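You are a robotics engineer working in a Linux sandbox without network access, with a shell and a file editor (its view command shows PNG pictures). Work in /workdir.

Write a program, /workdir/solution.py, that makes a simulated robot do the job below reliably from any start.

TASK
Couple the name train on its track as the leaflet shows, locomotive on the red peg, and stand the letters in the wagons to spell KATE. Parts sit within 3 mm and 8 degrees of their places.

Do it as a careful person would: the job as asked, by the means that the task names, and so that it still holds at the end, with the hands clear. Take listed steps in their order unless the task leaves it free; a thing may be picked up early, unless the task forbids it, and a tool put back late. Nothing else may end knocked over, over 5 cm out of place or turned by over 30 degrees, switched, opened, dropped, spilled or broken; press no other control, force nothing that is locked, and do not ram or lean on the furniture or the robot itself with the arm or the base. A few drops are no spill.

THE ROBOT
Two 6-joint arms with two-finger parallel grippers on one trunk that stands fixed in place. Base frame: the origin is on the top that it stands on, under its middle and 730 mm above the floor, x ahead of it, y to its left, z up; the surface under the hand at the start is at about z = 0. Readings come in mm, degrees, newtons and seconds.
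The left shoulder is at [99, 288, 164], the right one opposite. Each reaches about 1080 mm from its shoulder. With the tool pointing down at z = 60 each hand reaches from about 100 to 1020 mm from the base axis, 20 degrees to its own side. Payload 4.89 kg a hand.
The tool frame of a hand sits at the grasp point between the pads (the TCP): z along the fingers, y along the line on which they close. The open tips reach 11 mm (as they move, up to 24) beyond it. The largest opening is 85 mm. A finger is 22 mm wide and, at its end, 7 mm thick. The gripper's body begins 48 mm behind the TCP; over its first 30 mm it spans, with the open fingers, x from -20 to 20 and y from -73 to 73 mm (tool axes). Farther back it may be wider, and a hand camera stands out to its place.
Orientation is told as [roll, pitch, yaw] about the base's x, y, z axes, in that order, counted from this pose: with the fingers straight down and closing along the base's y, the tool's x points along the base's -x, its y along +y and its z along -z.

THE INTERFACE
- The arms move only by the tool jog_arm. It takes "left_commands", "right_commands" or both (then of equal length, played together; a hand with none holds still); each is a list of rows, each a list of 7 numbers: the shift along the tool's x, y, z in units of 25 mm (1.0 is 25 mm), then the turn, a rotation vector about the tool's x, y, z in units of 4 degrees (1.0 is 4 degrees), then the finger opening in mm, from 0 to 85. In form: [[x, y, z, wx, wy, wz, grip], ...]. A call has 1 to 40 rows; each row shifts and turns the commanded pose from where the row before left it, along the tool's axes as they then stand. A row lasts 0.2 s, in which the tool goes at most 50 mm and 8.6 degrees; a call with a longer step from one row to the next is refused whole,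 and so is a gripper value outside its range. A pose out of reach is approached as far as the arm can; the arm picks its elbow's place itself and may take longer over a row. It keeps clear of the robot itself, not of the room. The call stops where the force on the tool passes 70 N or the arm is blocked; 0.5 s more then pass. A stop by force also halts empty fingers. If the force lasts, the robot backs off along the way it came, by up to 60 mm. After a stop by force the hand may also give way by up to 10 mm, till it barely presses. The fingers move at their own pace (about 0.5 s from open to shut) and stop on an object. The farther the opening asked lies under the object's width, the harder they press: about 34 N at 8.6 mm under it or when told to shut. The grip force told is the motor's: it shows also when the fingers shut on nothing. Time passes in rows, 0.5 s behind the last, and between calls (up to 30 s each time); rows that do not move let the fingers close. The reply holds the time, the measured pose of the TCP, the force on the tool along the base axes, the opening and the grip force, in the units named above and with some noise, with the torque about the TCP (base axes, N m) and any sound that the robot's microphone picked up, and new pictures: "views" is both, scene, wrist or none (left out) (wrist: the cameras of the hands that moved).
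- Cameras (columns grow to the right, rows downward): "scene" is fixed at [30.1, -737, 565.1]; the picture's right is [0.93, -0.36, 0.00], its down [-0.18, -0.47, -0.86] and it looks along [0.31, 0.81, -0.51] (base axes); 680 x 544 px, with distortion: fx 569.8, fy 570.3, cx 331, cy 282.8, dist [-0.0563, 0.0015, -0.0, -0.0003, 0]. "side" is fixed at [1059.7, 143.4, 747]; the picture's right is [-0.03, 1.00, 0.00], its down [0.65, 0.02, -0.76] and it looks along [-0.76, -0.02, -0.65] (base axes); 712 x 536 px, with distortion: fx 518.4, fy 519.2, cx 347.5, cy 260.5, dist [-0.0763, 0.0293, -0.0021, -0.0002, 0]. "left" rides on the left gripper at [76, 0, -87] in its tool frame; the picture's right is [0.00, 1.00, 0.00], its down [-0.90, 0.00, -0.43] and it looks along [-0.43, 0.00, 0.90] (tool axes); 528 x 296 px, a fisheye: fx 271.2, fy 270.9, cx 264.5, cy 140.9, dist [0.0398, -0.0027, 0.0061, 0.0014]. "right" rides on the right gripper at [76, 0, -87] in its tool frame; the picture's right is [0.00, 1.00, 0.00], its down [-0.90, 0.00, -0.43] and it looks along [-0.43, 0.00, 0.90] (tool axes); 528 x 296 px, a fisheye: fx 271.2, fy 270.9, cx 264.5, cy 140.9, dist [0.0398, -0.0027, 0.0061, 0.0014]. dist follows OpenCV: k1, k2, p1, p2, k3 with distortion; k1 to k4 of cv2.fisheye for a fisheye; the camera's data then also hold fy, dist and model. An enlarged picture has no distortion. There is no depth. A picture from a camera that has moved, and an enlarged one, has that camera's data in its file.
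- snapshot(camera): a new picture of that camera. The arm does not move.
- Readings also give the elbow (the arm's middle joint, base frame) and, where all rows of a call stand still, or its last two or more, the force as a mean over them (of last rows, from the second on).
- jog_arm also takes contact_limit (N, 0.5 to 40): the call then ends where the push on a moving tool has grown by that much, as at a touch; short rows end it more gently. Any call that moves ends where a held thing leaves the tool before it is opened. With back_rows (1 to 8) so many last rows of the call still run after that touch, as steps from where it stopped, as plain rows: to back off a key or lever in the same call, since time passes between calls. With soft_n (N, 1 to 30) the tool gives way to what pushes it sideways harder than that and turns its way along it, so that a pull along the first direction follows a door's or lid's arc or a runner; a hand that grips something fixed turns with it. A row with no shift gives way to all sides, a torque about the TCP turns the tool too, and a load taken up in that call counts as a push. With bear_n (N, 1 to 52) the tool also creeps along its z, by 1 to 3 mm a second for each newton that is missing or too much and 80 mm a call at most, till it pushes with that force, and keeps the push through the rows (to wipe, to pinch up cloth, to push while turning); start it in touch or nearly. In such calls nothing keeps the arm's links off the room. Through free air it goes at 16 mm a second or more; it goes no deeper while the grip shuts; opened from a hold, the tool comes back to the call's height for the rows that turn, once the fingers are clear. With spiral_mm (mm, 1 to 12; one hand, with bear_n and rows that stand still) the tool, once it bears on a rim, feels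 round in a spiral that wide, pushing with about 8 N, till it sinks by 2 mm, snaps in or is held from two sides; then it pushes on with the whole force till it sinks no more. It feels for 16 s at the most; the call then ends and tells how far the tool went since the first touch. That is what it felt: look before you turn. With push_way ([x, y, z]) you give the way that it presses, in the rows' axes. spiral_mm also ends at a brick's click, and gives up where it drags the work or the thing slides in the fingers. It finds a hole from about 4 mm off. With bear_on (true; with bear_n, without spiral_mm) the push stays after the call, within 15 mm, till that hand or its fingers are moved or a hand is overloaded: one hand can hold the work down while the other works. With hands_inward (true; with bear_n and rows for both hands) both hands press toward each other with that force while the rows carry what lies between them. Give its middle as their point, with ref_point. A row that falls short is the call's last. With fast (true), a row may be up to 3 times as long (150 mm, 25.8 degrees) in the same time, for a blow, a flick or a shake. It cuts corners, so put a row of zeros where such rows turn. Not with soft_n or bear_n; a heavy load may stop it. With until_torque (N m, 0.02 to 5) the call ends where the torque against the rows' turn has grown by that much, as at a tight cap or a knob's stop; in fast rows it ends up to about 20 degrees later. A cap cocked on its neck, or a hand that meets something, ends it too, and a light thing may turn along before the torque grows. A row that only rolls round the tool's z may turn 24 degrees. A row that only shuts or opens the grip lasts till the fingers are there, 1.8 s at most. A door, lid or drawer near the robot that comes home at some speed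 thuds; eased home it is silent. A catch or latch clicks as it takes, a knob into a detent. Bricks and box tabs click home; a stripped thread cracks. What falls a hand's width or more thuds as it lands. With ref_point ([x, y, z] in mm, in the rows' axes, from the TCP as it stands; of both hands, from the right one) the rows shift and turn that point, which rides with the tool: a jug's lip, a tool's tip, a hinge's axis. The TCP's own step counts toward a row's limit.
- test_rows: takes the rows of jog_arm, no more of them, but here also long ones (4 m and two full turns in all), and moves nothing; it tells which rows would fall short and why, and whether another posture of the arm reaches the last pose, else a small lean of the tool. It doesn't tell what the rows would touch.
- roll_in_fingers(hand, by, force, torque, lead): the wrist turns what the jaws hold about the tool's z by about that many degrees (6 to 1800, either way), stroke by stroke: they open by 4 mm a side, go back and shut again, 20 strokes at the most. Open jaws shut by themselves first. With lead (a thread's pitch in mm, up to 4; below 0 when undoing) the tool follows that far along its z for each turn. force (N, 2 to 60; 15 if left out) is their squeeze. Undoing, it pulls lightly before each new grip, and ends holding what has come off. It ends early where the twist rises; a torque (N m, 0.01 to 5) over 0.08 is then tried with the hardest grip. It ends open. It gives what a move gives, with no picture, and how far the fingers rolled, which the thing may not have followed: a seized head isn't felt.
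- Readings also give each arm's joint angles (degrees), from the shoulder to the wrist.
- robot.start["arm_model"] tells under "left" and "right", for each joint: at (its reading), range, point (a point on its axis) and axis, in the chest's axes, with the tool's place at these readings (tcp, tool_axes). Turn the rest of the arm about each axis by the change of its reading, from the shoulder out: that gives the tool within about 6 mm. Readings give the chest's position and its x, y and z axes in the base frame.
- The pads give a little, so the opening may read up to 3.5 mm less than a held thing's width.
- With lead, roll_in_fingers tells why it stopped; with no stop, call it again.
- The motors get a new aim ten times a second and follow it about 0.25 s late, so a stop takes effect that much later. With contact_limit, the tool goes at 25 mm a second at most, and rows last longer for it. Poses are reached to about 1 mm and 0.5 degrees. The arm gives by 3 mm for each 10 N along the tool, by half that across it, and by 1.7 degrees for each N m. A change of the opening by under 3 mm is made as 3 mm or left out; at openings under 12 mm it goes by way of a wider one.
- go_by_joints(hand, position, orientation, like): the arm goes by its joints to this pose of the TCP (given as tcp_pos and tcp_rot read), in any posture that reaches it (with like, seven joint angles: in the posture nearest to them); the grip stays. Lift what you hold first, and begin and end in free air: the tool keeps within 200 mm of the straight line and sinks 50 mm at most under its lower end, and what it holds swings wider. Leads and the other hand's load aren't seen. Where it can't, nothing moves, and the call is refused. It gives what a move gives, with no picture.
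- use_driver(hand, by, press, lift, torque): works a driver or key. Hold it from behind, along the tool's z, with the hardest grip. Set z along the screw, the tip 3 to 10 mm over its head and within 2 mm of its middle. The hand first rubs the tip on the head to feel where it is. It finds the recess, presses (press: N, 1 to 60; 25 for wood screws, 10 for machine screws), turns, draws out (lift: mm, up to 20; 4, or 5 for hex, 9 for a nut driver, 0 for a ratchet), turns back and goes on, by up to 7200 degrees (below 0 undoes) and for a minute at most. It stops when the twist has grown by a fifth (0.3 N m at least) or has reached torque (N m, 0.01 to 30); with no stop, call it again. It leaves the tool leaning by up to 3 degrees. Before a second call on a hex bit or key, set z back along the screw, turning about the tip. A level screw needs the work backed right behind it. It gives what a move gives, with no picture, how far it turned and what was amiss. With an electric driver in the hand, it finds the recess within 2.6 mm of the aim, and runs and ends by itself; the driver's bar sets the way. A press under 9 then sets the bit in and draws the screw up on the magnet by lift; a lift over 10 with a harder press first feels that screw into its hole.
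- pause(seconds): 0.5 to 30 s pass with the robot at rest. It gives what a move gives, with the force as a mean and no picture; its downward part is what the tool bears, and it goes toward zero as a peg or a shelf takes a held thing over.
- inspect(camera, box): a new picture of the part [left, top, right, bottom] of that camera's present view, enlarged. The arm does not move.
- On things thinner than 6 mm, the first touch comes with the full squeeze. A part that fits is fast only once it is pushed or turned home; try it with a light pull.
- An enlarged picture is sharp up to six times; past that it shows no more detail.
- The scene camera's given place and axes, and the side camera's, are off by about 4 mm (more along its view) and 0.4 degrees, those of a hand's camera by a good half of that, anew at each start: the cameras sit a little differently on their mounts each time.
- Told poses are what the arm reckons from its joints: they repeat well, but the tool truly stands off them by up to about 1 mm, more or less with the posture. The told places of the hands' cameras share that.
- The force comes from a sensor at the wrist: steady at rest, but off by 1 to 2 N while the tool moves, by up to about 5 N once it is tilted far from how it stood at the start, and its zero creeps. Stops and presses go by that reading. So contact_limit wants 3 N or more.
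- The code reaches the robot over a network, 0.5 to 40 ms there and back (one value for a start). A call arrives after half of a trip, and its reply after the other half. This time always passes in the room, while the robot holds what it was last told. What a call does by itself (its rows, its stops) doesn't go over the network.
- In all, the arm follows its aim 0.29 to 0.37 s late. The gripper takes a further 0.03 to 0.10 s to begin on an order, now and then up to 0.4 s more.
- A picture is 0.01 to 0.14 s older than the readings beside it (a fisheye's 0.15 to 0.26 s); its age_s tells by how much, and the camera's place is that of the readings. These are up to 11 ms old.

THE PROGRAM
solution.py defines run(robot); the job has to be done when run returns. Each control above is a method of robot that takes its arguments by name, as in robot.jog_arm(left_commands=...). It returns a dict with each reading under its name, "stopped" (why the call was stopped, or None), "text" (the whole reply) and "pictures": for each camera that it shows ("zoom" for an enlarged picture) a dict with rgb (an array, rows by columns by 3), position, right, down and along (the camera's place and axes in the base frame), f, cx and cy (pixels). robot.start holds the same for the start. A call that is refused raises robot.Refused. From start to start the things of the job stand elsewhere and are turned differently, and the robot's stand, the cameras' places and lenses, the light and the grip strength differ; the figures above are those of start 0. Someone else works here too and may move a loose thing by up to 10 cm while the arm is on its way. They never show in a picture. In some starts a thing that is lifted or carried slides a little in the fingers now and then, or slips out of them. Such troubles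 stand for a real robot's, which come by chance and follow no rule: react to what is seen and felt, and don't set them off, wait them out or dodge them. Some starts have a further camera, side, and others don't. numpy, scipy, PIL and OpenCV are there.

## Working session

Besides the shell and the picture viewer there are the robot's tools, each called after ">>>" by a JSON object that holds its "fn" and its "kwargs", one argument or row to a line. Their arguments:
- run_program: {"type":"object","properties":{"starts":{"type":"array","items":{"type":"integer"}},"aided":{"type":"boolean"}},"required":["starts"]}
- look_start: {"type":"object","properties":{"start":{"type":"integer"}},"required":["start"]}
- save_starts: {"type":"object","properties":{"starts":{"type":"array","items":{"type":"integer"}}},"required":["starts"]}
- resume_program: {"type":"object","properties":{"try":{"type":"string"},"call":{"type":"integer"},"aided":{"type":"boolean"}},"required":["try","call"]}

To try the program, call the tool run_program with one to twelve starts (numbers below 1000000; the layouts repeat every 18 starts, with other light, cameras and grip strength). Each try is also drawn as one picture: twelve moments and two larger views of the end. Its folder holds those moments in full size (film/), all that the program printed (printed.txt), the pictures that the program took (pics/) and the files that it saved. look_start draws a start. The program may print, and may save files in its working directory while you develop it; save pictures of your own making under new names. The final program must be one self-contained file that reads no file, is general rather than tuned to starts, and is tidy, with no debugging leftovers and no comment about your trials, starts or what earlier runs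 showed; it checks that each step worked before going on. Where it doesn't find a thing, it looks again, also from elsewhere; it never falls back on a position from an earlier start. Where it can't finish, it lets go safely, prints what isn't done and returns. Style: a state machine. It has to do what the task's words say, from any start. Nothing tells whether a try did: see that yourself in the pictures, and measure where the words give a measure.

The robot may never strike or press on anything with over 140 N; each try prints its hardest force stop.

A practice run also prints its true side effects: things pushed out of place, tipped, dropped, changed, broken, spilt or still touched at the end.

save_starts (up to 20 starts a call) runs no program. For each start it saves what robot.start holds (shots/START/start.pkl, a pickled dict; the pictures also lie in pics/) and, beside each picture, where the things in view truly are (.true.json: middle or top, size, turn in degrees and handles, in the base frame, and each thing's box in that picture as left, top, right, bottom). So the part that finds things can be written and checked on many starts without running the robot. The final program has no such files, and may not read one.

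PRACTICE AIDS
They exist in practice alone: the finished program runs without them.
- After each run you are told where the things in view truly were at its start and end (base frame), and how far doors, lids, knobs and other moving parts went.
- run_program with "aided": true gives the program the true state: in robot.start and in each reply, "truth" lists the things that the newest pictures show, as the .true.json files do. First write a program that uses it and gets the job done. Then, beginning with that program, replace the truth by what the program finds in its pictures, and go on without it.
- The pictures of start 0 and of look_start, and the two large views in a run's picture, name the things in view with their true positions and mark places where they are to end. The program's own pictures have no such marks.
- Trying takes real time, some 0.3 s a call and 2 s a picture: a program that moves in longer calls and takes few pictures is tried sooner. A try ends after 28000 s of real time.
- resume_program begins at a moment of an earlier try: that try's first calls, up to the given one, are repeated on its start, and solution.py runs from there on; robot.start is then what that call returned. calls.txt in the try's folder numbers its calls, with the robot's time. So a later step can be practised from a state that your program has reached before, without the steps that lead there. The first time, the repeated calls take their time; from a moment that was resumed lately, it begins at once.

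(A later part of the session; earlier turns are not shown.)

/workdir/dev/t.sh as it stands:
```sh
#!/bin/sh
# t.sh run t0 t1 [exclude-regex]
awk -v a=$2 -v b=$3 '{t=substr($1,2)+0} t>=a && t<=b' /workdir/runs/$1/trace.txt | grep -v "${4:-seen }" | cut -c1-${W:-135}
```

>>> {"fn": "run_program", "kwargs": {
  "starts": [0,1,2,3,6,8,10,11,16]
}}

```text
start 0: the program ran to its end; ended at 831 s after 456 calls; force stops 0; side effects: none; picture: runs/021_start0/film.png
truly, at the start (base frame, mm): train track middle [348.0, 42.0, 17.0], turned -86.0 degrees; toy locomotive middle [562.0, 325.0, 33.0], turned -141.0 degrees; toy wagon middle [231.0, 320.0, 21.0], turned -168.0 degrees; toy wagon middle [321.0, 424.0, 27.0], turned -177.0 degrees; toy wagon middle [350.0, 509.0, 20.0], turned -120.0 degrees; toy wagon middle [251.0, 23.0, 15.0], turned 83.0 degrees; purple letter middle [450.0, -265.0, 30.0], turned -90.0 degrees; red letter middle [375.0, -265.0, 30.0], turned -90.0 degrees; green letter middle [375.0, -365.0, 30.0], turned -90.0 degrees; yellow letter middle [300.0, -365.0, 30.0], turned -90.0 degrees; name train leaflet middle [611.0, 9.0, 133.0], turned -90.0 degrees; pink letter middle [450.0, -365.0, 30.0], turned -90.0 degrees; wagon board middle [380.0, 378.0, 6.0], turned -85.0 degrees; letter board middle [370.0, -315.0, 6.0], turned -90.0 degrees; teal letter middle [300.0, -265.0, 30.0], turned -90.0 degrees
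truly, at the end (base frame, mm): train track middle [348.0, 42.0, 17.0], turned -86.0 degrees; toy locomotive middle [340.0, 166.0, 40.0], turned -86.0 degrees; toy wagon middle [349.0, 34.0, 26.0], turned -87.0 degrees; toy wagon middle [353.0, -28.0, 26.0], turned -86.0 degrees; toy wagon middle [358.0, -90.0, 26.0], turned -86.0 degrees; toy wagon middle [345.0, 95.0, 26.0], turned -86.0 degrees; purple letter middle [358.0, -91.0, 58.0], turned -86.0 degrees; red letter middle [345.0, 94.0, 58.0], turned -86.0 degrees; green letter middle [354.0, -29.0, 58.0], turned -86.0 degrees; yellow letter middle [349.0, 32.0, 58.0], turned -87.0 degrees
practice upset: late
[654] reseat step 0: the part is not in its place
end t=831 calls=456 views=125 real=2447 cpu=198 tries=[1, 2, 2, 3, 2, 2, 2, 2, 2, 2] placed=9 rss=208

start 1: the program ran to its end; ended at 642 s after 361 calls; force stops 0; side effects: none; picture: runs/021_start1/film.png
truly, at the start (base frame, mm): train track middle [395.0, -65.0, 17.0], turned -92.0 degrees; toy locomotive middle [436.0, 221.0, 41.0], turned -149.0 degrees; toy wagon middle [273.0, 258.0, 27.0], turned 41.0 degrees; toy wagon middle [466.0, 365.0, 27.0], turned 97.0 degrees; toy wagon middle [248.0, 63.0, 15.0], turned -49.0 degrees; toy wagon middle [251.0, 364.0, 27.0], turned 148.0 degrees; purple letter middle [450.0, -365.0, 30.0], turned -90.0 degrees; red letter middle [375.0, -365.0, 30.0], turned -90.0 degrees; green letter middle [375.0, -465.0, 30.0], turned -90.0 degrees; yellow letter middle [300.0, -465.0, 30.0], turned -90.0 degrees; pink letter middle [450.0, -465.0, 30.0], turned -90.0 degrees; name train leaflet middle [623.0, -98.0, 133.0], turned -90.0 degrees; letter board middle [370.0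, -415.0, 6.0], turned -90.0 degrees; teal letter middle [300.0, -365.0, 30.0], turned -90.0 degrees; green lead plug middle [369.0, -602.0, 7.0], turned -90.0 degrees; wagon board middle [372.0, 271.0, 6.0], turned -95.0 degrees
truly, at the end (base frame, mm): train track middle [395.0, -65.0, 17.0], turned -92.0 degrees; toy locomotive middle [399.0, 61.0, 40.0], turned -91.0 degrees; toy wagon middle [396.0, -73.0, 26.0], turned -92.0 degrees; toy wagon middle [394.0, -134.0, 26.0], turned -92.0 degrees; toy wagon middle [398.0, -11.0, 26.0], turned -91.0 degrees; toy wagon middle [392.0, -197.0, 26.0], turned -92.0 degrees; purple letter middle [392.0, -198.0, 58.0], turned -92.0 degrees; red letter middle [398.0, -11.0, 58.0], turned -91.0 degrees; green letter middle [394.0, -135.0, 58.0], turned -92.0 degrees; yellow letter middle [396.0, -74.0, 58.0], turned -92.0 degrees
practice upset: early
[312] recover step 3: the arm was stopped on its way
end t=642 calls=361 views=96 real=1885 cpu=134 tries=[1, 1, 1, 1, 2, 1, 1, 1, 1, 1] placed=9 rss=209

start 2: the program ran to its end; ended at 672 s after 365 calls; force stops 0; side effects: none; picture: runs/021_start2/film.png
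truly, at the start (base frame, mm): train track middle [391.0, -80.0, 17.0], turned -96.0 degrees; toy locomotive middle [470.0, 247.0, 41.0], turned 17.0 degrees; toy wagon middle [210.0, 138.0, 20.0], turned -75.0 degrees; toy wagon middle [304.0, 204.0, 27.0], turned 135.0 degrees; toy wagon middle [253.0, 373.0, 20.0], turned -136.0 degrees; toy wagon middle [353.0, 318.0, 27.0], turned -43.0 degrees; purple letter middle [450.0, -365.0, 30.0], turned -90.0 degrees; red letter middle [375.0, -365.0, 30.0], turned -90.0 degrees; green letter middle [375.0, -465.0, 30.0], turned -90.0 degrees; yellow letter middle [300.0, -465.0, 30.0], turned -90.0 degrees; pink letter middle [450.0, -465.0, 30.0], turned -90.0 degrees; name train leaflet middle [613.0, -62.0, 133.0], turned -91.0 degrees; letter board middle [370.0, -415.0, 6.0], turned -90.0 degrees; teal letter middle [300.0, -365.0, 30.0], turned -90.0 degrees; green lead plug middle [369.0, -602.0, 7.0], turned -90.0 degrees; wagon board middle [354.0, 245.0, 6.0], turned -87.0 degrees
truly, at the end (base frame, mm): train track middle [391.0, -80.0, 17.0], turned -96.0 degrees; toy locomotive middle [404.0, 44.0, 40.0], turned -96.0 degrees; toy wagon middle [396.0, -28.0, 26.0], turned -97.0 degrees; toy wagon middle [389.0, -90.0, 26.0], turned -96.0 degrees; toy wagon middle [376.0, -214.0, 26.0], turned -96.0 degrees; toy wagon middle [383.0, -152.0, 26.0], turned -96.0 degrees; purple letter middle [376.0, -215.0, 58.0], turned -96.0 degrees; red letter middle [397.0, -29.0, 58.0], turned -97.0 degrees; green letter middle [382.0, -153.0, 58.0], turned -96.0 degrees; yellow letter middle [389.0, -90.0, 58.0], turned -96.0 degrees
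practice upset: early
[253] recover step 1: the train is not where it was
end t=672 calls=365 views=99 real=1920 cpu=146 tries=[1, 1, 1, 1, 1, 1, 1, 1, 1, 1] placed=9 rss=203

start 3: the program ran to its end; ended at 671 s after 341 calls; force stops 0; side effects: none; picture: runs/021_start3/film.png
truly, at the start (base frame, mm): train track middle [346.0, -15.0, 17.0], turned 82.0 degrees; toy locomotive middle [333.0, 526.0, 17.0], turned 169.0 degrees; toy wagon middle [258.0, 358.0, 27.0], turned -99.0 degrees; toy wagon middle [152.0, 87.0, 15.0], turned -26.0 degrees; toy wagon middle [171.0, 280.0, 20.0], turned -1.0 degrees; toy wagon middle [152.0, 171.0, 15.0], turned 90.0 degrees; purple letter middle [378.0, -308.0, 30.0], turned -84.0 degrees; red letter middle [304.0, -315.0, 30.0], turned -84.0 degrees; green letter middle [314.0, -415.0, 30.0], turned -84.0 degrees; yellow letter middle [239.0, -422.0, 30.0], turned -84.0 degrees; name train leaflet middle [567.0, -82.0, 133.0], turned -91.0 degrees; pink letter middle [388.0, -408.0, 30.0], turned -84.0 degrees; wagon board middle [327.0, 316.0, 6.0], turned -93.0 degrees
truly, at the end (base frame, mm): train track middle [346.0, -15.0, 17.0], turned 82.0 degrees; toy locomotive middle [329.0, -140.0, 40.0], turned 83.0 degrees; toy wagon middle [364.0, 116.0, 26.0], turned 82.0 degrees; toy wagon middle [339.0, -68.0, 26.0], turned 83.0 degrees; toy wagon middle [355.0, 55.0, 26.0], turned 82.0 degrees; toy wagon middle [347.0, -7.0, 26.0], turned 83.0 degrees; purple letter middle [364.0, 117.0, 58.0], turned 82.0 degrees; red letter middle [339.0, -67.0, 58.0], turned 83.0 degrees; green letter middle [356.0, 56.0, 58.0], turned 83.0 degrees; yellow letter middle [347.0, -6.0,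 58.0], turned 83.0 degrees
practice upset: push
end t=671 calls=341 views=94 real=1965 cpu=146 tries=[1, 1, 1, 1, 1, 1, 1, 1, 1, 1] placed=9 rss=207

start 6: the program ran to its end; ended at 669 s after 351 calls; force stops 0; side effects: none; picture: runs/021_start6/film.png
truly, at the start (base frame, mm): train track middle [356.0, 85.0, 17.0], turned -84.0 degrees; toy locomotive middle [467.0, 520.0, 41.0], turned 129.0 degrees; toy wagon middle [214.0, 181.0, 15.0], turned 152.0 degrees; toy wagon middle [240.0, 432.0, 20.0], turned -87.0 degrees; toy wagon middle [307.0, 504.0, 27.0], turned -97.0 degrees; toy wagon middle [434.0, 378.0, 27.0], turned 128.0 degrees; purple letter middle [450.0, -215.0, 30.0], turned -90.0 degrees; red letter middle [375.0, -215.0, 30.0], turned -90.0 degrees; green letter middle [375.0, -315.0, 30.0], turned -90.0 degrees; yellow letter middle [300.0, -315.0, 30.0], turned -90.0 degrees; name train leaflet middle [620.0, 58.0, 133.0], turned -91.0 degrees; pink letter middle [450.0, -315.0, 30.0], turned -90.0 degrees; letter board middle [370.0, -265.0, 6.0], turned -90.0 degrees; teal letter middle [300.0, -215.0, 30.0], turned -90.0 degrees
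truly, at the end (base frame, mm): train track middle [356.0, 85.0, 17.0], turned -84.0 degrees; toy locomotive middle [344.0, 210.0, 40.0], turned -84.0 degrees; toy wagon middle [352.0, 138.0, 26.0], turned -84.0 degrees; toy wagon middle [363.0, 13.0, 26.0], turned -84.0 degrees; toy wagon middle [370.0, -48.0, 26.0], turned -84.0 degrees; toy wagon middle [358.0, 75.0, 26.0], turned -84.0 degrees; purple letter middle [369.0, -48.0, 58.0], turned -84.0 degrees; red letter middle [352.0, 137.0, 58.0], turned -84.0 degrees; green letter middle [363.0, 12.0, 58.0], turned -84.0 degrees; yellow letter middle [357.0, 74.0, 58.0], turned -84.0 degrees
practice upset: late
end t=669 calls=351 views=98 real=1915 cpu=146 tries=[1, 1, 1, 1, 1, 1, 1, 1, 1, 1] placed=9 rss=206

start 8: the program ran to its end; ended at 655 s after 368 calls; force stops 0; side effects: none; picture: runs/021_start8/film.png
truly, at the start (base frame, mm): train track middle [399.0, 15.0, 17.0], turned -87.0 degrees; toy locomotive middle [266.0, 49.0, 29.0], turned -21.0 degrees; toy wagon middle [370.0, 272.0, 27.0], turned -29.0 degrees; toy wagon middle [223.0, 202.0, 15.0], turned -85.0 degrees; toy wagon middle [451.0, 402.0, 27.0], turned -164.0 degrees; toy wagon middle [403.0, 499.0, 15.0], turned -39.0 degrees; purple letter middle [450.0, -265.0, 30.0], turned -90.0 degrees; red letter middle [375.0, -265.0, 30.0], turned -90.0 degrees; green letter middle [375.0, -365.0, 30.0], turned -90.0 degrees; yellow letter middle [300.0, -365.0, 30.0], turned -90.0 degrees; pink letter middle [450.0, -365.0, 30.0], turned -90.0 degrees; name train leaflet middle [621.0, 31.0, 133.0], turned -90.0 degrees; wagon board middle [368.0, 349.0, 6.0], turned -91.0 degrees; letter board middle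 [370.0, -315.0, 6.0], turned -90.0 degrees; teal letter middle [300.0, -265.0, 30.0], turned -90.0 degrees; green lead plug middle [369.0, -502.0, 7.0], turned -90.0 degrees
truly, at the end (base frame, mm): train track middle [399.0, 15.0, 17.0], turned -87.0 degrees; toy locomotive middle [391.0, 140.0, 40.0], turned -86.0 degrees; toy wagon middle [396.0, 68.0, 26.0], turned -86.0 degrees; toy wagon middle [400.0, 6.0, 26.0], turned -87.0 degrees; toy wagon middle [403.0, -56.0, 26.0], turned -86.0 degrees; toy wagon middle [407.0, -118.0, 26.0], turned -87.0 degrees; purple letter middle [407.0, -119.0, 58.0], turned -87.0 degrees; red letter middle [397.0, 67.0, 58.0], turned -86.0 degrees; green letter middle [403.0, -57.0, 58.0], turned -86.0 degrees; yellow letter middle [400.0, 5.0, 58.0], turned -87.0 degrees
practice upset: early
[258] recover step 1: the train is not where it was
end t=655 calls=368 views=103 real=1876 cpu=145 tries=[1, 1, 1, 1, 1, 1, 1, 1, 1, 1] placed=9 rss=208

start 10: the program ran to its end; ended at 686 s after 378 calls; force stops 0; side effects: none; picture: runs/021_start10/film.png
truly, at the start (base frame, mm): train track middle [306.0, -90.0, 17.0], turned -85.0 degrees; toy locomotive middle [403.0, 44.0, 29.0], turned 75.0 degrees; toy wagon middle [177.0, 359.0, 20.0], turned 53.0 degrees; toy wagon middle [313.0, 343.0, 27.0], turned -92.0 degrees; toy wagon middle [188.0, 65.0, 15.0], turned -51.0 degrees; toy wagon middle [333.0, 184.0, 27.0], turned 30.0 degrees; purple letter middle [400.0, -365.0, 30.0], turned -90.0 degrees; red letter middle [325.0, -365.0, 30.0], turned -90.0 degrees; green letter middle [325.0, -465.0, 30.0], turned -90.0 degrees; yellow letter middle [250.0, -465.0, 30.0], turned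 -90.0 degrees; name train leaflet middle [566.0, -106.0, 133.0], turned -90.0 degrees; pink letter middle [400.0, -465.0, 30.0], turned -90.0 degrees; letter board middle [320.0, -415.0, 6.0], turned -90.0 degrees; green lead plug middle [319.0, -602.0, 7.0], turned -90.0 degrees; teal letter middle [250.0, -365.0, 30.0], turned -90.0 degrees
truly, at the end (base frame, mm): train track middle [306.0, -90.0, 17.0], turned -85.0 degrees; toy locomotive middle [294.0, 34.0, 40.0], turned -85.0 degrees; toy wagon middle [319.0, -223.0, 26.0], turned -85.0 degrees; toy wagon middle [313.0, -160.0, 26.0], turned -85.0 degrees; toy wagon middle [301.0, -37.0, 26.0], turned -84.0 degrees; toy wagon middle [307.0, -99.0, 26.0], turned -85.0 degrees; purple letter middle [319.0, -223.0, 58.0], turned -85.0 degrees; red letter middle [301.0, -38.0, 58.0], turned -84.0 degrees; green letter middle [313.0, -161.0, 58.0], turned -85.0 degrees; yellow letter middle [308.0, -100.0, 58.0], turned -85.0 degrees
practice upset: push
end t=686 calls=378 views=108 real=2015 cpu=148 tries=[1, 1, 1, 1, 1, 2, 1, 1, 1, 1] placed=9 rss=204

start 11: the program ran to its end; ended at 718 s after 417 calls; force stops 0; side effects: none; picture: runs/021_start11/film.png
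truly, at the start (base frame, mm): train track middle [363.0, -39.0, 17.0], turned -87.0 degrees; toy locomotive middle [460.0, 281.0, 41.0], turned -118.0 degrees; toy wagon middle [214.0, 255.0, 15.0], turned -120.0 degrees; toy wagon middle [252.0, 130.0, 15.0], turned -9.0 degrees; toy wagon middle [493.0, 378.0, 27.0], turned -17.0 degrees; toy wagon middle [460.0, 73.0, 15.0], turned -60.0 degrees; purple letter middle [450.0, -315.0, 30.0], turned -90.0 degrees; red letter middle [375.0, -315.0, 30.0], turned -90.0 degrees; green letter middle [375.0, -415.0, 30.0], turned -90.0 degrees; yellow letter middle [300.0, -415.0, 30.0], turned -90.0 degrees; name train leaflet middle [610.0, -40.0, 133.0], turned -90.0 degrees; pink letter middle [450.0, -415.0, 30.0], turned -90.0 degrees; letter board middle [370.0, -365.0, 6.0], turned -90.0 degrees; wagon board middle [381.0, 330.0, 6.0], turned -86.0 degrees; teal letter middle [300.0, -315.0, 30.0], turned -90.0 degrees
truly, at the end (base frame, mm): train track middle [363.0, -39.0, 17.0], turned -87.0 degrees; toy locomotive middle [357.0, 85.0, 40.0], turned -87.0 degrees; toy wagon middle [367.0, -111.0, 26.0], turned -87.0 degrees; toy wagon middle [360.0, 13.0, 26.0], turned -87.0 degrees; toy wagon middle [371.0, -173.0, 26.0], turned -87.0 degrees; toy wagon middle [364.0, -49.0, 26.0], turned -87.0 degrees; purple letter middle [371.0, -174.0, 58.0], turned -87.0 degrees; red letter middle [361.0, 12.0, 58.0], turned -87.0 degrees; green letter middle [367.0, -112.0, 58.0], turned -87.0 degrees; yellow letter middle [364.0, -49.0, 58.0], turned -87.0 degrees
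practice upset: early
[249] recover step 1: the train is not where it was
end t=718 calls=417 views=117 real=2051 cpu=164 tries=[1, 2, 2, 1, 1, 1, 1, 1, 1, 1] placed=9 rss=201

start 16: the program ran to its end; ended at 646 s after 356 calls; force stops 0; side effects: none; picture: runs/021_start16/film.png
truly, at the start (base frame, mm): train track middle [358.0, 31.0, 17.0], turned -88.0 degrees; toy locomotive middle [432.0, 523.0, 29.0], turned 5.0 degrees; toy wagon middle [415.0, 311.0, 27.0], turned -156.0 degrees; toy wagon middle [244.0, -27.0, 15.0], turned 71.0 degrees; toy wagon middle [206.0, 363.0, 15.0], turned -93.0 degrees; toy wagon middle [294.0, 497.0, 20.0], turned -167.0 degrees; purple letter middle [450.0, -265.0, 30.0], turned -90.0 degrees; red letter middle [375.0, -265.0, 30.0], turned -90.0 degrees; green letter middle [375.0, -365.0, 30.0], turned -90.0 degrees; yellow letter middle [300.0, -365.0, 30.0], turned -90.0 degrees; wagon board middle [394.0, 368.0, 6.0], turned -82.0 degrees; pink letter middle [450.0, -365.0, 30.0], turned -90.0 degrees; name train leaflet middle [610.0, 10.0, 133.0], turned -90.0 degrees; letter board middle [370.0, -315.0, 6.0], turned -90.0 degrees; teal letter middle [300.0, -265.0, 30.0], turned -90.0 degrees
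truly, at the end (base frame, mm): train track middle [358.0, 31.0, 17.0], turned -88.0 degrees; toy locomotive middle [354.0, 155.0, 40.0], turned -88.0 degrees; toy wagon middle [359.0, 21.0, 26.0], turned -88.0 degrees; toy wagon middle [357.0, 83.0, 26.0], turned -88.0 degrees; toy wagon middle [360.0, -40.0, 26.0], turned -88.0 degrees; toy wagon middle [363.0, -103.0, 26.0], turned -88.0 degrees; purple letter middle [363.0, -104.0, 58.0], turned -88.0 degrees; red letter middle [357.0, 82.0, 58.0], turned -88.0 degrees; green letter middle [360.0, -42.0, 58.0], turned -88.0 degrees; yellow letter middle [359.0, 21.0, 58.0], turned -88.0 degrees
practice upset: late
end t=646 calls=356 views=100 real=1906 cpu=142 tries=[1, 1, 1, 1, 1, 1, 1, 1, 1, 1] placed=9 rss=202
```

```bash
cd /workdir && W=130 dev/t.sh 021_start0 610 700 "seen \|view \|find \|fit wagon\|fit [KATE]" | head -70; echo ......; grep -n "OVER\|EXAMINE" runs/021_start0/trace.txt | cut -c1-120; grep -n "OVER\|EXAMINE\|SET_DOWN" runs/021_start10/trace.txt | cut -c1-120
```

```text
[611]   feel right to [360.3 -93.6 126.1] off [-0.2 -0.  -0.4] F [0.2, 1.0, -0.2]
[611]     fit track s0.73 sh0.24 d [-0.18  0.62  0.15 -0.   -0.01 -0.24]
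[611]   home? True E [ 0.26  0.33  0.24  0.33 -0.28 -0.09]
[611] ACCEPT step 8 call 322 
[611] CHOOSE step 8 call 322 
[611] INSPECT step 8 call 322 
[616]   travel right [ 125. -150.  650.] tilt 0 True
[620]   travel left [336. 180. 148.] tilt 8 True
[622]   grip 85 -> 85.0 F [-0.3, -0.1, 1.0]
[622]     fit track s0.27 sh0.25 d [-1.    0.15 -0.33  0.11  0.14  0.06]
[622]     fit track s0.31 sh0.24 d [-0.54  0.09 -0.16  0.12  0.05  0.03]
[622]     fit track s0.28 sh0.23 d [-0.53  0.08 -0.09  0.12  0.03  0.03]
[622]     fit track s0.25 sh0.22 d [ 0.38  0.12 -0.26  0.1   0.07  0.03]
[622]     fit track s0.25 sh0.21 d [-0.31  0.09 -0.16  0.09  0.05  0.03]
[622]     fit track s0.24 sh0.20 d [ 0.18  0.11 -0.26  0.07  0.08  0.03]
[622]     fit track s0.38 sh0.18 d [ 1.14  0.06 -0.14  0.03  0.03  0.01]
[622]     fit track s0.79 sh0.17 d [-0.02  0.06 -0.13  0.05  0.04  0.01]
[622]     fit track s0.42 sh0.17 d [-0.29  0.12 -0.31  0.05  0.11  0.04]
[622]     fit track s0.30 sh0.15 d [-0.04  0.11 -0.24  0.06  0.08  0.03]
[622]     fit track s0.33 sh0.14 d [-0.32  0.13 -0.28  0.08  0.09  0.04]
[622]     fit track s0.33 sh0.13 d [-0.2   0.15 -0.3   0.11  0.09  0.05]
[622]     fit track s0.40 sh0.13 d [ 0.08  0.15 -0.25  0.13  0.07  0.04]
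[622]     fit track s0.39 sh0.12 d [ 0.58  0.09 -0.05  0.13 -0.    0.02]
[622]     fit track s0.43 sh0.11 d [ 0.21  0.14 -0.23  0.14  0.06  0.04]
[622]     fit track s0.79 sh0.17 d [ 0.12  0.04  0.06  0.03  0.01 -0.06]
[622]     fit track s0.79 sh0.17 d [ 0.01 -0.01  0.05  0.03  0.   -0.03]
[625]   travel left [295. 177. 194.] tilt 19 True
[625]     fit track s0.74 sh0.21 d [-0.03 -0.13 -0.14  0.05  0.    0.03]
[625]     fit locomotive s0.17 sh0.96 d [ 0.27  0.75  0.22  0.47  0.   -0.77]
[628]   travel left [302. 192. 194.] tilt 19 True
[628]     fit track s0.80 sh0.24 d [-0.21 -0.28 -0.16  0.04  0.01  0.03]
[628]     fit locomotive s0.17 sh0.98 d [-0.53  0.65  0.7   0.77  2.23  0.24]
[632]   travel left [298. 144. 194.] tilt 19 True
[632]     fit track s0.72 sh0.21 d [ 0.04  0.07 -0.09  0.04  0.   -0.  ]
[632]     fit locomotive s0.26 sh0.95 d [-1.23  0.03  0.17 -1.48  5.25  0.1 ]
[632] CHOOSE step 8 call 337 
[632] EXAMINE step 0 call 337 locomotive [342.6 164.4  39.2] yaw -86.3 tilt 0.0 up [-0.  0.  1.]
[634]   travel left [298. 120. 209.] tilt 20 True
[634]     fit locomotive s0.06 sh0.87 d [ 0.92 -0.82  0.58  1.59 -1.67 -1.2 ]
[634]     fit locomotive s0.04 sh0.99 d [-0.63  0.66  0.6   0.36  2.86 -1.35]
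[634]     fit locomotive s0.17 sh0.98 d [-1.27 -0.54  0.52 -1.89  2.36 -1.32]
[634]     fit track s0.59 sh0.35 d [-0.07  0.09 -0.03 -0.01 -0.    0.09]
[634]     fit locomotive s0.43 sh0.99 d [-2.79  0.98  0.81 -0.68  6.25 -0.95]
[634]     fit locomotive s0.25 sh1.00 d [ 1.22  0.26  0.57  0.47 -0.53 -0.19]
[634]   home? False locomotive [-2.79  0.98  0.81 -0.68  6.25 -0.95]
[634] MAKE_PLAN step 0 call 340 locomotive [343.5 164.7  39.9] yaw -87.1 tilt 6.3 up [-0.11 -0.01  0.99]
[634] PICK step 0 call 342 left w23.2 o45.2 cost 0.0 z [ 0.  0. -1.] x [-1.  0.  0.] stop [210. 119.  -0.]
[647]   travel left [345. 163. 113.] tilt 6 True
[647]     fit locomotive s0.39 sh0.99 d [ 0.18 -1.39  1.75  0.18  0.22  0.33]
[649]   feel left to [342.1 162.1  95.3] off [-0.5  0.1 -0.4] F [0.1, 0.3, 0.2]
[653]   feel left to [341.8 167.6  60.7] off [0.1 0.3 0.3] F [-0.2, -0.1, 0.0]
[654]   grip 0 -> 22.8 F [0.1, -0.6, 0.1]
[654] RESEAT step 0 call 348 the part is not in its place
[656]   feel left to [341.8 171.   59.6] off [ 0.  -0.3  0.3] F [-0.9, 0.8, 0.2]
[658]   feel left to [341.8 171.   55.1] off [ 0.1 -0.4  2.1] F [-1.9, 0.8, 6.6]
[658] LET_GO step 0 call 350 
[660]   grip 33 -> 32.4 F [-0.1, 0.6, 0.9]
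[663]   feel left to [341.9 170.5 107.2] off [-0.3  0.3 -2.2] F [-0.6, 0.2, 0.1]
[663]     fit track s0.76 sh0.35 d [-0.15  0.09  0.24  0.   -0.01  0.09]
[663]     fit locomotive s0.60 sh0.99 d [ 0.61 -0.18  0.31  0.08  0.26  0.1 ]
[663]   home? True locomotive [ 0.61 -0.18  0.31  0.08  0.26  0.1 ]
[663] ACCEPT step 0 call 353 
[663] CHOOSE step 0 call 353 
[663] EXAMINE step 1 call 353 wagon [347.2  94.4  25.8] yaw -85.9 tilt 0.4 up [-0.01 -0.    1.  ]
[667]   travel left [295. 130. 196.] tilt 20 True
[668]   grip 85 -> 85.0 F [0.1, -0.4, 0.7]
[668]     fit track s0.54 sh0.60 d [-0.41 -0.38 -0.03 -0.02  0.   -0.02]
[668]     fit locomotive s0.61 sh0.95 d [ 0.77 -0.2  -0.02 -0.28  0.09  0.12]
[668]   home? True wagon [-0.1   0.37  0.1   0.05 -0.1   0.58]
[668] ACCEPT step 1 call 357 
......
323:[176] EXAMINE step 0 call 78 locomotive [564.7 324.3  33.2] yaw -140.6 tilt 17.7 up [ 0.01 -0.3   0.95]
391:[221] EXAMINE step 1 call 104 wagon [250.   20.5  16.2] yaw 83.2 tilt 0.6 up [-0.01 -0.    1.  ]
454:[268] EXAMINE step 2 call 129 wagon [233.9 321.1  21.2] yaw -167.9 tilt 23.0 up [-0.39 -0.02  0.92]
523:[325] EXAMINE step 3 call 158 wagon [324.6 422.8  27.3] yaw -177.2 tilt 0.6 up [-0.01 -0.    1.  ]
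607:[382] EXAMINE step 4 call 189 wagon [350.8 506.9  21.2] yaw -119.2 tilt 15.3 up [0.15 0.22 0.96]
679:[426] EXAMINE step 5 call 216 K [ 372.  -266.4   28. ] yaw -91.4 tilt 1.1 up [ 0.01 -0.02  1.  ]
769:[478] EXAMINE step 6 call 247 A [ 298.9 -361.4   30.6] yaw 88.0 tilt 1.0 up [0.01 0.02 1.  ]
846:[527] EXAMINE step 7 call 270 T [ 377.5 -367.    29.5] yaw 89.6 tilt 0.4 up [-0.   -0.01  1.  ]
919:[572] EXAMINE step 8 call 299 E [ 453.2 -267.    29.2] yaw -90.0 tilt 0.9 up [ 0.   -0.01  1.  ]
1016:[632] EXAMINE step 0 call 337 locomotive [342.6 164.4  39.2] yaw -86.3 tilt 0.0 up [-0.  0.  1.]
1063:[663] EXAMINE step 1 call 353 wagon [347.2  94.4  25.8] yaw -85.9 tilt 0.4 up [-0.01 -0.    1.  ]
1096:[668] EXAMINE step 2 call 357 A [351.1  30.6  57.5] yaw -86.5 tilt 1.0 up [-0.01 -0.01  1.  ]
1148:[710] EXAMINE step 2 call 376 wagon [351.3  31.9  25.7] yaw -86.5 tilt 0.8 up [0.01 0.01 1.  ]
1179:[714] EXAMINE step 3 call 380 wagon [355.7 -30.6  26.1] yaw -85.6 tilt 0.3 up [ 0. -0.  1.]
1210:[722] EXAMINE step 4 call 383 wagon [359.9 -92.3  25.7] yaw -85.6 tilt 0.2 up [ 0. -0.  1.]
1234:[731] EXAMINE step 5 call 386 K [346.2  92.7  58.8] yaw -85.5 tilt 0.5 up [-0.   -0.01  1.  ]
1254:[737] EXAMINE step 6 call 389 A [451.1  59.9  25.1] yaw 93.4 tilt 0.2 up [ 0. -0.  1.]
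1332:[782] EXAMINE step 7 call 417 T [357.9 -27.6  54.5] yaw 94.7 tilt 0.5 up [0.   0.01 1.  ]
1343:[787] EXAMINE step 8 call 421 E [360.4 -92.8  57.3] yaw -85.6 tilt 0.2 up [ 0. -0.  1.]
324:[177] EXAMINE step 0 call 81 locomotive [402.   43.6  30. ] yaw 74.9 tilt 0.2 up [-0. -0.  1.]
391:[224] EXAMINE step 1 call 105 wagon [187.8  64.2  14. ] yaw -51.6 tilt 0.9 up [ 0.01 -0.01  1.  ]
454:[263] EXAMINE step 2 call 130 wagon [333.3 183.5  26.3] yaw 29.6 tilt 1.1 up [0.01 0.02 1.  ]
537:[309] EXAMINE step 3 call 159 wagon [313.7 342.1  28.2] yaw -92.0 tilt 1.2 up [-0.    0.02  1.  ]
616:[356] EXAMINE step 4 call 188 wagon [177.2 359.3  20.5] yaw 53.0 tilt 20.8 up [ 0.   -0.36  0.93]
636:[386] SET_DOWN step 4 call 203 
649:[401] EXAMINE step 4 call 210 wagon [179.9 -29.5  15.3] yaw 53.0 tilt 0.2 up [0. 0. 1.]
770:[463] EXAMINE step 5 call 249 K [ 325.9 -367.5   30.7] yaw -90.2 tilt 0.3 up [-0.    0.01  1.  ]
845:[510] EXAMINE step 6 call 272 A [ 250.9 -463.7   31. ] yaw -89.9 tilt 1.4 up [-0.01  0.02  1.  ]
910:[552] EXAMINE step 7 call 295 T [ 324.5 -465.7   29.8] yaw 89.9 tilt 0.6 up [-0.01  0.01  1.  ]
991:[604] EXAMINE step 8 call 322 E [ 399.  -366.3   28.3] yaw -89.5 tilt 1.4 up [ 0.02 -0.    1.  ]
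```

```bash
cd /workdir && W=130 dev/t.sh 021_start2 245 330 "seen \|view \|find \|fit wagon\|fit [KATE]" | head -70; grep -B3 -A12 "held thing" runs/021_start1/trace.txt | cut -c1-130
```

```text
[246]   feel left to [394.5 -33.2  68.5] off [-0.8 -1.   0. ] F [-0.3, -0.2, 0.3]
[246]     fit track s0.75 sh0.17 d [ 0.   -0.02  0.23 -0.   -0.01  0.04]
[246]     fit locomotive s0.88 sh0.10 d [ 0.21 -0.06  0.04 -0.   -0.01  0.11]
[248]   feel left to [394.9 -25.8  68. ] off [ 0.9 -0.  -0.3] F [-0.3, -1.0, -0.3]
[248]     fit track s0.77 sh0.18 d [ 0.    0.27  0.18 -0.   -0.01  0.05]
[248]     fit locomotive s0.59 sh0.30 d [ 0.19 -0.15  0.03 -0.1  -0.    0.12]
[250]   feel left to [395.2 -25.8  67.9] off [-0.7 -0.2 -0.2] F [0.1, -1.0, -0.1]
[250]     fit track s0.76 sh0.17 d [ 0.   -0.06  0.21 -0.   -0.01  0.03]
[250]     fit locomotive s0.61 sh0.30 d [ 0.11 -0.16  0.03 -0.09  0.01  0.16]
[253]   STOPPED stopped in row 12 (left hand): the force on the tool changed by as much as was asked; the commanded pose now lies 
[253]   feel left to [395.2 -25.8  53.7] off [-0.6 -0.4  6.6] F [0.1, -1.7, 2.5]
[253]     fit track s0.74 sh0.16 d [ 0.    0.06  0.26  0.   -0.   -0.02]
[253]     fit locomotive s0.10 sh0.32 d [ 0.08  0.    0.01  0.07 -0.   -0.19]
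[253] RECOVER step 1 call 123 the train is not where it was
[257]   feel left to [394.6 -26.2  90.4] off [ 0.1  0.3 -0.2] F [-0.4, -0.8, 0.4]
[258] LOOK_ROUND step 1 call 126 
[263]   travel left [125. 150. 650.] tilt 0 True
[267]   travel right [322. -67. 356.] tilt 6 True
[267] INSPECT step 1 call 131 
[272]   travel right [401.  55. 146.] tilt 8 True
[272]     fit track s0.39 sh0.28 d [-0.7   0.05 -0.03  0.14  0.11  0.04]
[272]     fit track s0.39 sh0.27 d [ 0.12  0.07 -0.07  0.15 -0.01  0.02]
[272]     fit track s0.49 sh0.26 d [-0.68  0.04 -0.02  0.12  0.1   0.03]
[272]     fit track s0.35 sh0.25 d [-0.24  0.08 -0.06  0.16  0.04  0.04]
[272]     fit track s0.34 sh0.24 d [ 0.02  0.06 -0.1   0.15  0.02  0.02]
[272]     fit track s0.35 sh0.23 d [ 0.01  0.07 -0.08  0.15  0.01  0.03]
[272]     fit track s0.65 sh0.21 d [ 2.36  0.08 -0.15  0.14 -0.27 -0.02]
[272]     fit track s0.86 sh0.20 d [-0.01  0.02  0.01  0.06 -0.01  0.01]
[272]     fit track s0.55 sh0.20 d [-2.24  0.04 -0.1   0.07  0.31  0.06]
[272]     fit track s0.45 sh0.18 d [ 0.    0.1  -0.23  0.12  0.07  0.04]
[272]     fit track s0.44 sh0.18 d [-0.07  0.14 -0.34  0.12  0.12  0.06]
[272]     fit track s0.45 sh0.17 d [-0.04  0.12 -0.28  0.1   0.1   0.05]
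[272]     fit track s0.45 sh0.17 d [-0.04  0.12 -0.34  0.09  0.12  0.05]
[272]     fit track s0.45 sh0.17 d [-0.05  0.16 -0.43  0.1   0.15  0.06]
[272]     fit track s0.49 sh0.16 d [-0.1   0.14 -0.36  0.09  0.13  0.06]
[272]     fit track s0.85 sh0.20 d [-0.04 -0.83 -0.03  0.02  0.   -0.22]
[272]     fit track s0.86 sh0.20 d [ 0.07  0.05 -0.01  0.02 -0.   -0.  ]
[275]   travel right [362.  18. 192.] tilt 19 True
[275]     fit track s0.82 sh0.23 d [ 0.03 -0.24 -0.18  0.01  0.01 -0.02]
[275]     fit locomotive s0.60 sh0.99 d [-0.31 -0.29 -0.24 -0.34  0.23 -0.56]
[275]     fit locomotive s0.26 sh0.99 d [-0.08  0.16 -0.12  0.81  0.17 -0.08]
[275]   home? True locomotive [-0.31 -0.29 -0.24 -0.34  0.23 -0.56]
[275] CHOOSE step 1 call 137 
[275] RESUME step 1 call 137 
[275] PUT_IN_PLACE step 1 call 137 
[280]   travel right [ 125. -150.  650.] tilt 0 True
[285]   travel left [393. -33.  95.] tilt 0 True
[285]     fit track s0.79 sh0.19 d [ 0.    0.86  0.14 -0.   -0.01  0.2 ]
[285]     fit locomotive s0.46 sh0.13 d [ 0.   -0.05 -0.07  0.04  0.06 -0.34]
[288]   feel left to [393.8 -33.6  67.9] off [-0.1  0.6 -0. ] F [0.1, -0.1, -0.2]
[288]     fit track s0.78 sh0.18 d [-0.    0.74  0.07 -0.01  0.    0.2 ]
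[288]     fit locomotive s0.87 sh0.10 d [-0.32 -0.24  0.03  0.03 -0.01 -0.61]
[290]   feel left to [394.3 -28.1  67.9] off [-0.   0.   0.1] F [0.0, -0.1, 0.4]
[290]     fit track s0.75 sh0.18 d [-0.    0.74  0.19 -0.01 -0.    0.2 ]
[290]     fit locomotive s0.60 sh0.30 d [ 0.05 -0.26  0.04 -0.02  0.01 -0.6 ]
[294]   feel left to [394.3 -28.1  53.4] off [0.1 0.3 1.7] F [-1.3, 0.3, 3.2]
[294]     fit track s0.76 sh0.15 d [-0.    0.95  0.13 -0.01  0.01  0.2 ]
[294]     fit locomotive s0.58 sh0.30 d [ 0.11 -0.26  0.04 -0.04  0.01 -0.32]
[294]   home? True wagon [-0.32 -0.41  0.64 -0.36  0.22 -0.01]
[294] LET_GO step 1 call 148 
[295]   grip 36 -> 36.1 F [-0.4, -0.1, 0.4]
[299]   feel left to [394.8 -27.9 105.1] off [-0.3  0.3 -2. ] F [-1.0, -0.1, 0.1]
[299]     fit track s0.83 sh0.26 d [ 0.    0.76  0.18 -0.   -0.01  0.22]
[299]     fit locomotive s0.59 sh0.30 d [-0.25 -0.15 -0.02 -0.24  0.02 -0.11]
[299]   home? True wagon [-0.08 -0.32  0.36  0.06  0.23 -0.09]
[299] ACCEPT step 1 call 151 
[299] CHOOSE step 1 call 151 
[299] EXAMINE step 2 call 151 wagon [302.9 204.4  24.5] yaw 134.7 tilt 1.1 up [ 0.01 -0.02  1.  ]
[303]   travel left [309. 265. 192.] tilt 19 True
[304]   grip 85 -> 85.0 F [-0.4, -0.2, 0.3]
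[308]   grip 0 -> 26.0 F [-0.7, -0.1, 1.8]
[310]   feel left to [461.6 369.8  68.8] off [ 0.1 -0.2  0. ] F [-0.3, 0.2, -0.3]
[310] PUT_IN_PLACE step 3 call 164 
[312]   STOPPED stopped in row 7 (left hand): the held thing left the tool; the commanded pose is now the measured one
[312] RECOVER step 3 call 166 the arm was stopped on its way
[315]   grip 10 -> 10.1 F [0.2, 0.7, 0.5]
[318]   feel left to [486.7 301.8 153.6] off [-0.1  0.3 -0.6] F [0.0, 0.6, -0.3]
[319] LOOK_ROUND step 3 call 170 
[322]   travel left [443. 226. 356.] tilt 5 True
[324]   grip 85 -> 85.0 F [-0.2, 0.2, -0.2]
[324]   view 46
[324]     seen wagon [476.8 334.1  24.4] yaw 78.9 tilt 2.0 s0.63 sh1.00
[324]     fit wagon s0.44 sh1.00 d [-1.57 -0.01 -0.96 -0.44  9.66  0.08]
[324]     fit wagon s0.36 sh1.00 d [-2.24 -0.3  -3.03 -0.3   0.31 -0.38]
[324]     fit wagon s0.52 sh1.00 d [ 0.41  0.05  0.46  0.11 -0.39  0.01]
[324] CHOOSE step 3 call 174 
```

```bash
cd /workdir && W=130 dev/t.sh 021_start0 663 735 "seen \|fit [KATE]\|feel\|grip" | awk '!/fit wagon s0.[012]/' | head -90
```

```text
[663]   view 96
[663]     fit track s0.76 sh0.35 d [-0.15  0.09  0.24  0.   -0.01  0.09]
[663]     fit locomotive s0.60 sh0.99 d [ 0.61 -0.18  0.31  0.08  0.26  0.1 ]
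[663]   home? True locomotive [ 0.61 -0.18  0.31  0.08  0.26  0.1 ]
[663] ACCEPT step 0 call 353 
[663] CHOOSE step 0 call 353 
[663] EXAMINE step 1 call 353 wagon [347.2  94.4  25.8] yaw -85.9 tilt 0.4 up [-0.01 -0.    1.  ]
[667]   travel left [295. 130. 196.] tilt 20 True
[668]   view 97
[668]     find wagon s0.46 sh1.00 d [-0.05 -0.3   0.02  0.04 -0.08  0.4 ]
[668]     find wagon s0.47 sh0.99 d [ 0.59  0.21 -0.76 -0.02 -0.31 -0.12]
[668]     find T s0.66 sh0.96 d [-1.83 -1.59  0.68 -0.61  0.37  0.78]
[668]     find A s0.69 sh1.00 d [-0.67 -0.51  0.12 -0.44  0.94  0.09]
[668]     find K s0.65 sh1.00 d [ 0.68 -0.62  0.12 -0.05  0.48  0.57]
[668]     find wagon s0.56 sh0.88 d [ 1.35 -0.2  -0.12  0.19 -0.45  0.31]
[668]     fit wagon s0.53 sh0.87 d [ 0.07  0.11  0.06  0.13 -0.1  -0.06]
[668]     fit wagon s0.54 sh0.86 d [ 0.43  0.45  0.48  0.31 -0.47  0.32]
[668]     fit track s0.54 sh0.60 d [-0.41 -0.38 -0.03 -0.02  0.   -0.02]
[668]     fit locomotive s0.61 sh0.95 d [ 0.77 -0.2  -0.02 -0.28  0.09  0.12]
[668]     fit wagon s0.56 sh0.89 d [-0.1   0.37  0.1   0.05 -0.1   0.58]
[668]     fit wagon s0.53 sh0.88 d [ 0.    0.01 -0.05  0.06 -0.06 -0.02]
[668]   home? True wagon [-0.1   0.37  0.1   0.05 -0.1   0.58]
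[668] ACCEPT step 1 call 357 
[668] CHOOSE step 1 call 357 
[668] EXAMINE step 2 call 357 A [351.1  30.6  57.5] yaw -86.5 tilt 1.0 up [-0.01 -0.01  1.  ]
[677]   travel left [299.  67. 227.] tilt 20 True
[677]   view 98
[677]     find wagon s0.45 sh1.00 d [-0.59  0.17  0.09  0.72 -0.49  0.09]
[677]     find E s0.66 sh1.00 d [-1.49 -0.6   0.41 -0.45  0.66  0.8 ]
[677]     find A s0.70 sh1.00 d [ 0.02 -0.07  0.31  0.11 -0.46 -0.32]
[677]     find T s0.58 sh1.00 d [-0.08 -0.35  0.53 -0.21  0.04  0.02]
[677]     find wagon s0.52 sh1.00 d [-0.64 -0.04  0.44  0.4  -0.21  0.04]
[677]     find wagon s0.55 sh0.93 d [-0.    0.23  0.16  0.54 -0.53 -0.17]
[677]     fit wagon s0.50 sh1.00 d [-0.08 -0.07  0.01 -0.13  0.09 -0.28]
[677] MAKE_PLAN step 2 call 360 A [350.9  30.8  57.8] yaw -86.9 tilt 0.6 up [-0.01 -0.01  1.  ]
[677] PICK step 2 call 362 left w8 o30 cost 0.0 z [ 0.  0. -1.] x [ 1. -0.  0.] stop [450.  60.   0.]
[687]   travel left [352.  30. 132.] tilt 1 True
[687]   view 99
[687]     find A s0.78 sh1.00 d [-0.01  0.88  0.74  0.54  0.37  0.12]
[697] SET_DOWN step 2 call 369 
[700]   travel left [450.  60.  82.] tilt 0 True
[700]   view 100
[700]     find A s0.77 sh0.85 d [ 0.27  0.15 -0.5  -0.73 -0.45  0.05]
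[706]   STOPPED stopped in row 16 (left hand): the force on the tool changed by as much as was asked; the commanded pose now lies 
[710] CHOOSE step 2 call 376 
[710] EXAMINE step 2 call 376 wagon [351.3  31.9  25.7] yaw -86.5 tilt 0.8 up [0.01 0.01 1.  ]
[713]   travel left [306. -13. 195.] tilt 20 True
[714]   view 101
[714]     find T s0.69 sh1.00 d [ 1.76  1.53 -0.55  0.79 -0.35 -0.13]
[714]     find wagon s0.63 sh0.98 d [-0.05  0.27 -0.22 -0.59  0.9   0.19]
[714]     find wagon s0.56 sh1.00 d [ 0.05 -0.46  1.01 -0.63  0.28  0.21]
[714]     find A s0.74 sh1.00 d [-0.41  0.22 -0.94  0.05  0.23  0.1 ]
[714]     fit wagon s0.54 sh1.00 d [-0.03  0.15  0.11  0.14 -0.01 -0.27]
[714]     fit wagon s0.62 sh0.99 d [-0.16  0.16  0.33 -0.06 -0.04 -0.11]
[714]     fit track s0.59 sh0.48 d [-0.05 -0.12 -0.09  0.01  0.    0.14]
[714]     fit wagon s0.51 sh0.90 d [-0.63  0.39  0.06 -0.05  0.03  0.6 ]
[714]     fit wagon s0.62 sh0.98 d [-0.    0.29  0.1  -0.12  0.27 -0.24]
[714]     fit wagon s0.62 sh0.99 d [-0.   -0.01  0.04 -0.06 -0.09 -0.09]
[714]   home? True wagon [-0.    0.29  0.1  -0.12  0.27 -0.24]
[714] ACCEPT step 2 call 380 
[714] CHOOSE step 2 call 380 
[714] EXAMINE step 3 call 380 wagon [355.7 -30.6  26.1] yaw -85.6 tilt 0.3 up [ 0. -0.  1.]
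[722]   travel left [311. -76. 196.] tilt 20 True
[722]   view 102
[722]     find E s0.71 sh1.00 d [ 0.57  0.39 -0.39 -0.09 -0.39 -0.51]
[722]     find wagon s0.59 sh1.00 d [-0.04 -0.55  0.3  -0.87  0.4   0.04]
[722]     find A s0.71 sh1.00 d [-0.58  0.17 -0.48 -0.07 -0.07 -0.  ]
[722]     find T s0.64 sh1.00 d [-0.78  0.25 -1.02 -0.07  0.11  0.04]
[722]     find wagon s0.55 sh0.99 d [-0.56  0.   -0.56  0.09  0.36  0.33]
[722]     fit wagon s0.54 sh0.99 d [-0.07  0.15  0.2   0.03 -0.12 -0.36]
[722]     fit wagon s0.46 sh1.00 d [ 0.01 -0.11  0.01 -0.2  -0.01 -0.1 ]
[722]     fit wagon s0.46 sh1.00 d [ 0.01 -0.13 -0.01 -0.22  0.01 -0.1 ]
[722]     fit track s0.45 sh0.51 d [ 0.62 -0.25 -0.32  0.02  0.02  0.1 ]
[722]     fit wagon s0.65 sh0.90 d [-1.54  0.29  0.06 -0.06  0.03 -0.42]
[722]     fit wagon s0.56 sh0.98 d [ 0.35  0.35  0.14 -0.16  0.13  0.76]
[722]     fit wagon s0.54 sh0.99 d [ 0.01  0.07  0.07  0.03 -0.16 -0.29]
[722]   home? True wagon [ 0.35  0.35  0.14 -0.16  0.13  0.76]
[722] ACCEPT step 3 call 383 
[722] CHOOSE step 3 call 383 
[722] EXAMINE step 4 call 383 wagon [359.9 -92.3  25.7] yaw -85.6 tilt 0.2 up [ 0. -0.  1.]
[731]   travel left [ 316. -138.  195.] tilt 20 True
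[731]   view 103
[731]     find E s0.70 sh1.00 d [-0.37  0.04  0.13  0.04 -0.08 -0.1 ]
[731]     find wagon s0.58 sh0.99 d [-0.41  0.08 -0.1  -0.12  0.24  0.15]
[731]     fit track s0.54 sh0.36 d [ 0.27 -0.21 -0.19  0.02  0.01  0.08]
[731]     fit wagon s0.57 sh0.91 d [-1.28  0.43  0.07 -0.03  0.04  0.62]
[731]     fit wagon s0.58 sh0.98 d [ 0.56  0.27  0.06 -0.22  0.15  0.65]
[731]     fit wagon s0.47 sh0.99 d [ 0.05 -0.02 -0.   -0.03 -0.06 -0.19]
[731]   home? True wagon [ 0.56  0.27  0.06 -0.22  0.15  0.65]
[731] ACCEPT step 4 call 386 
```

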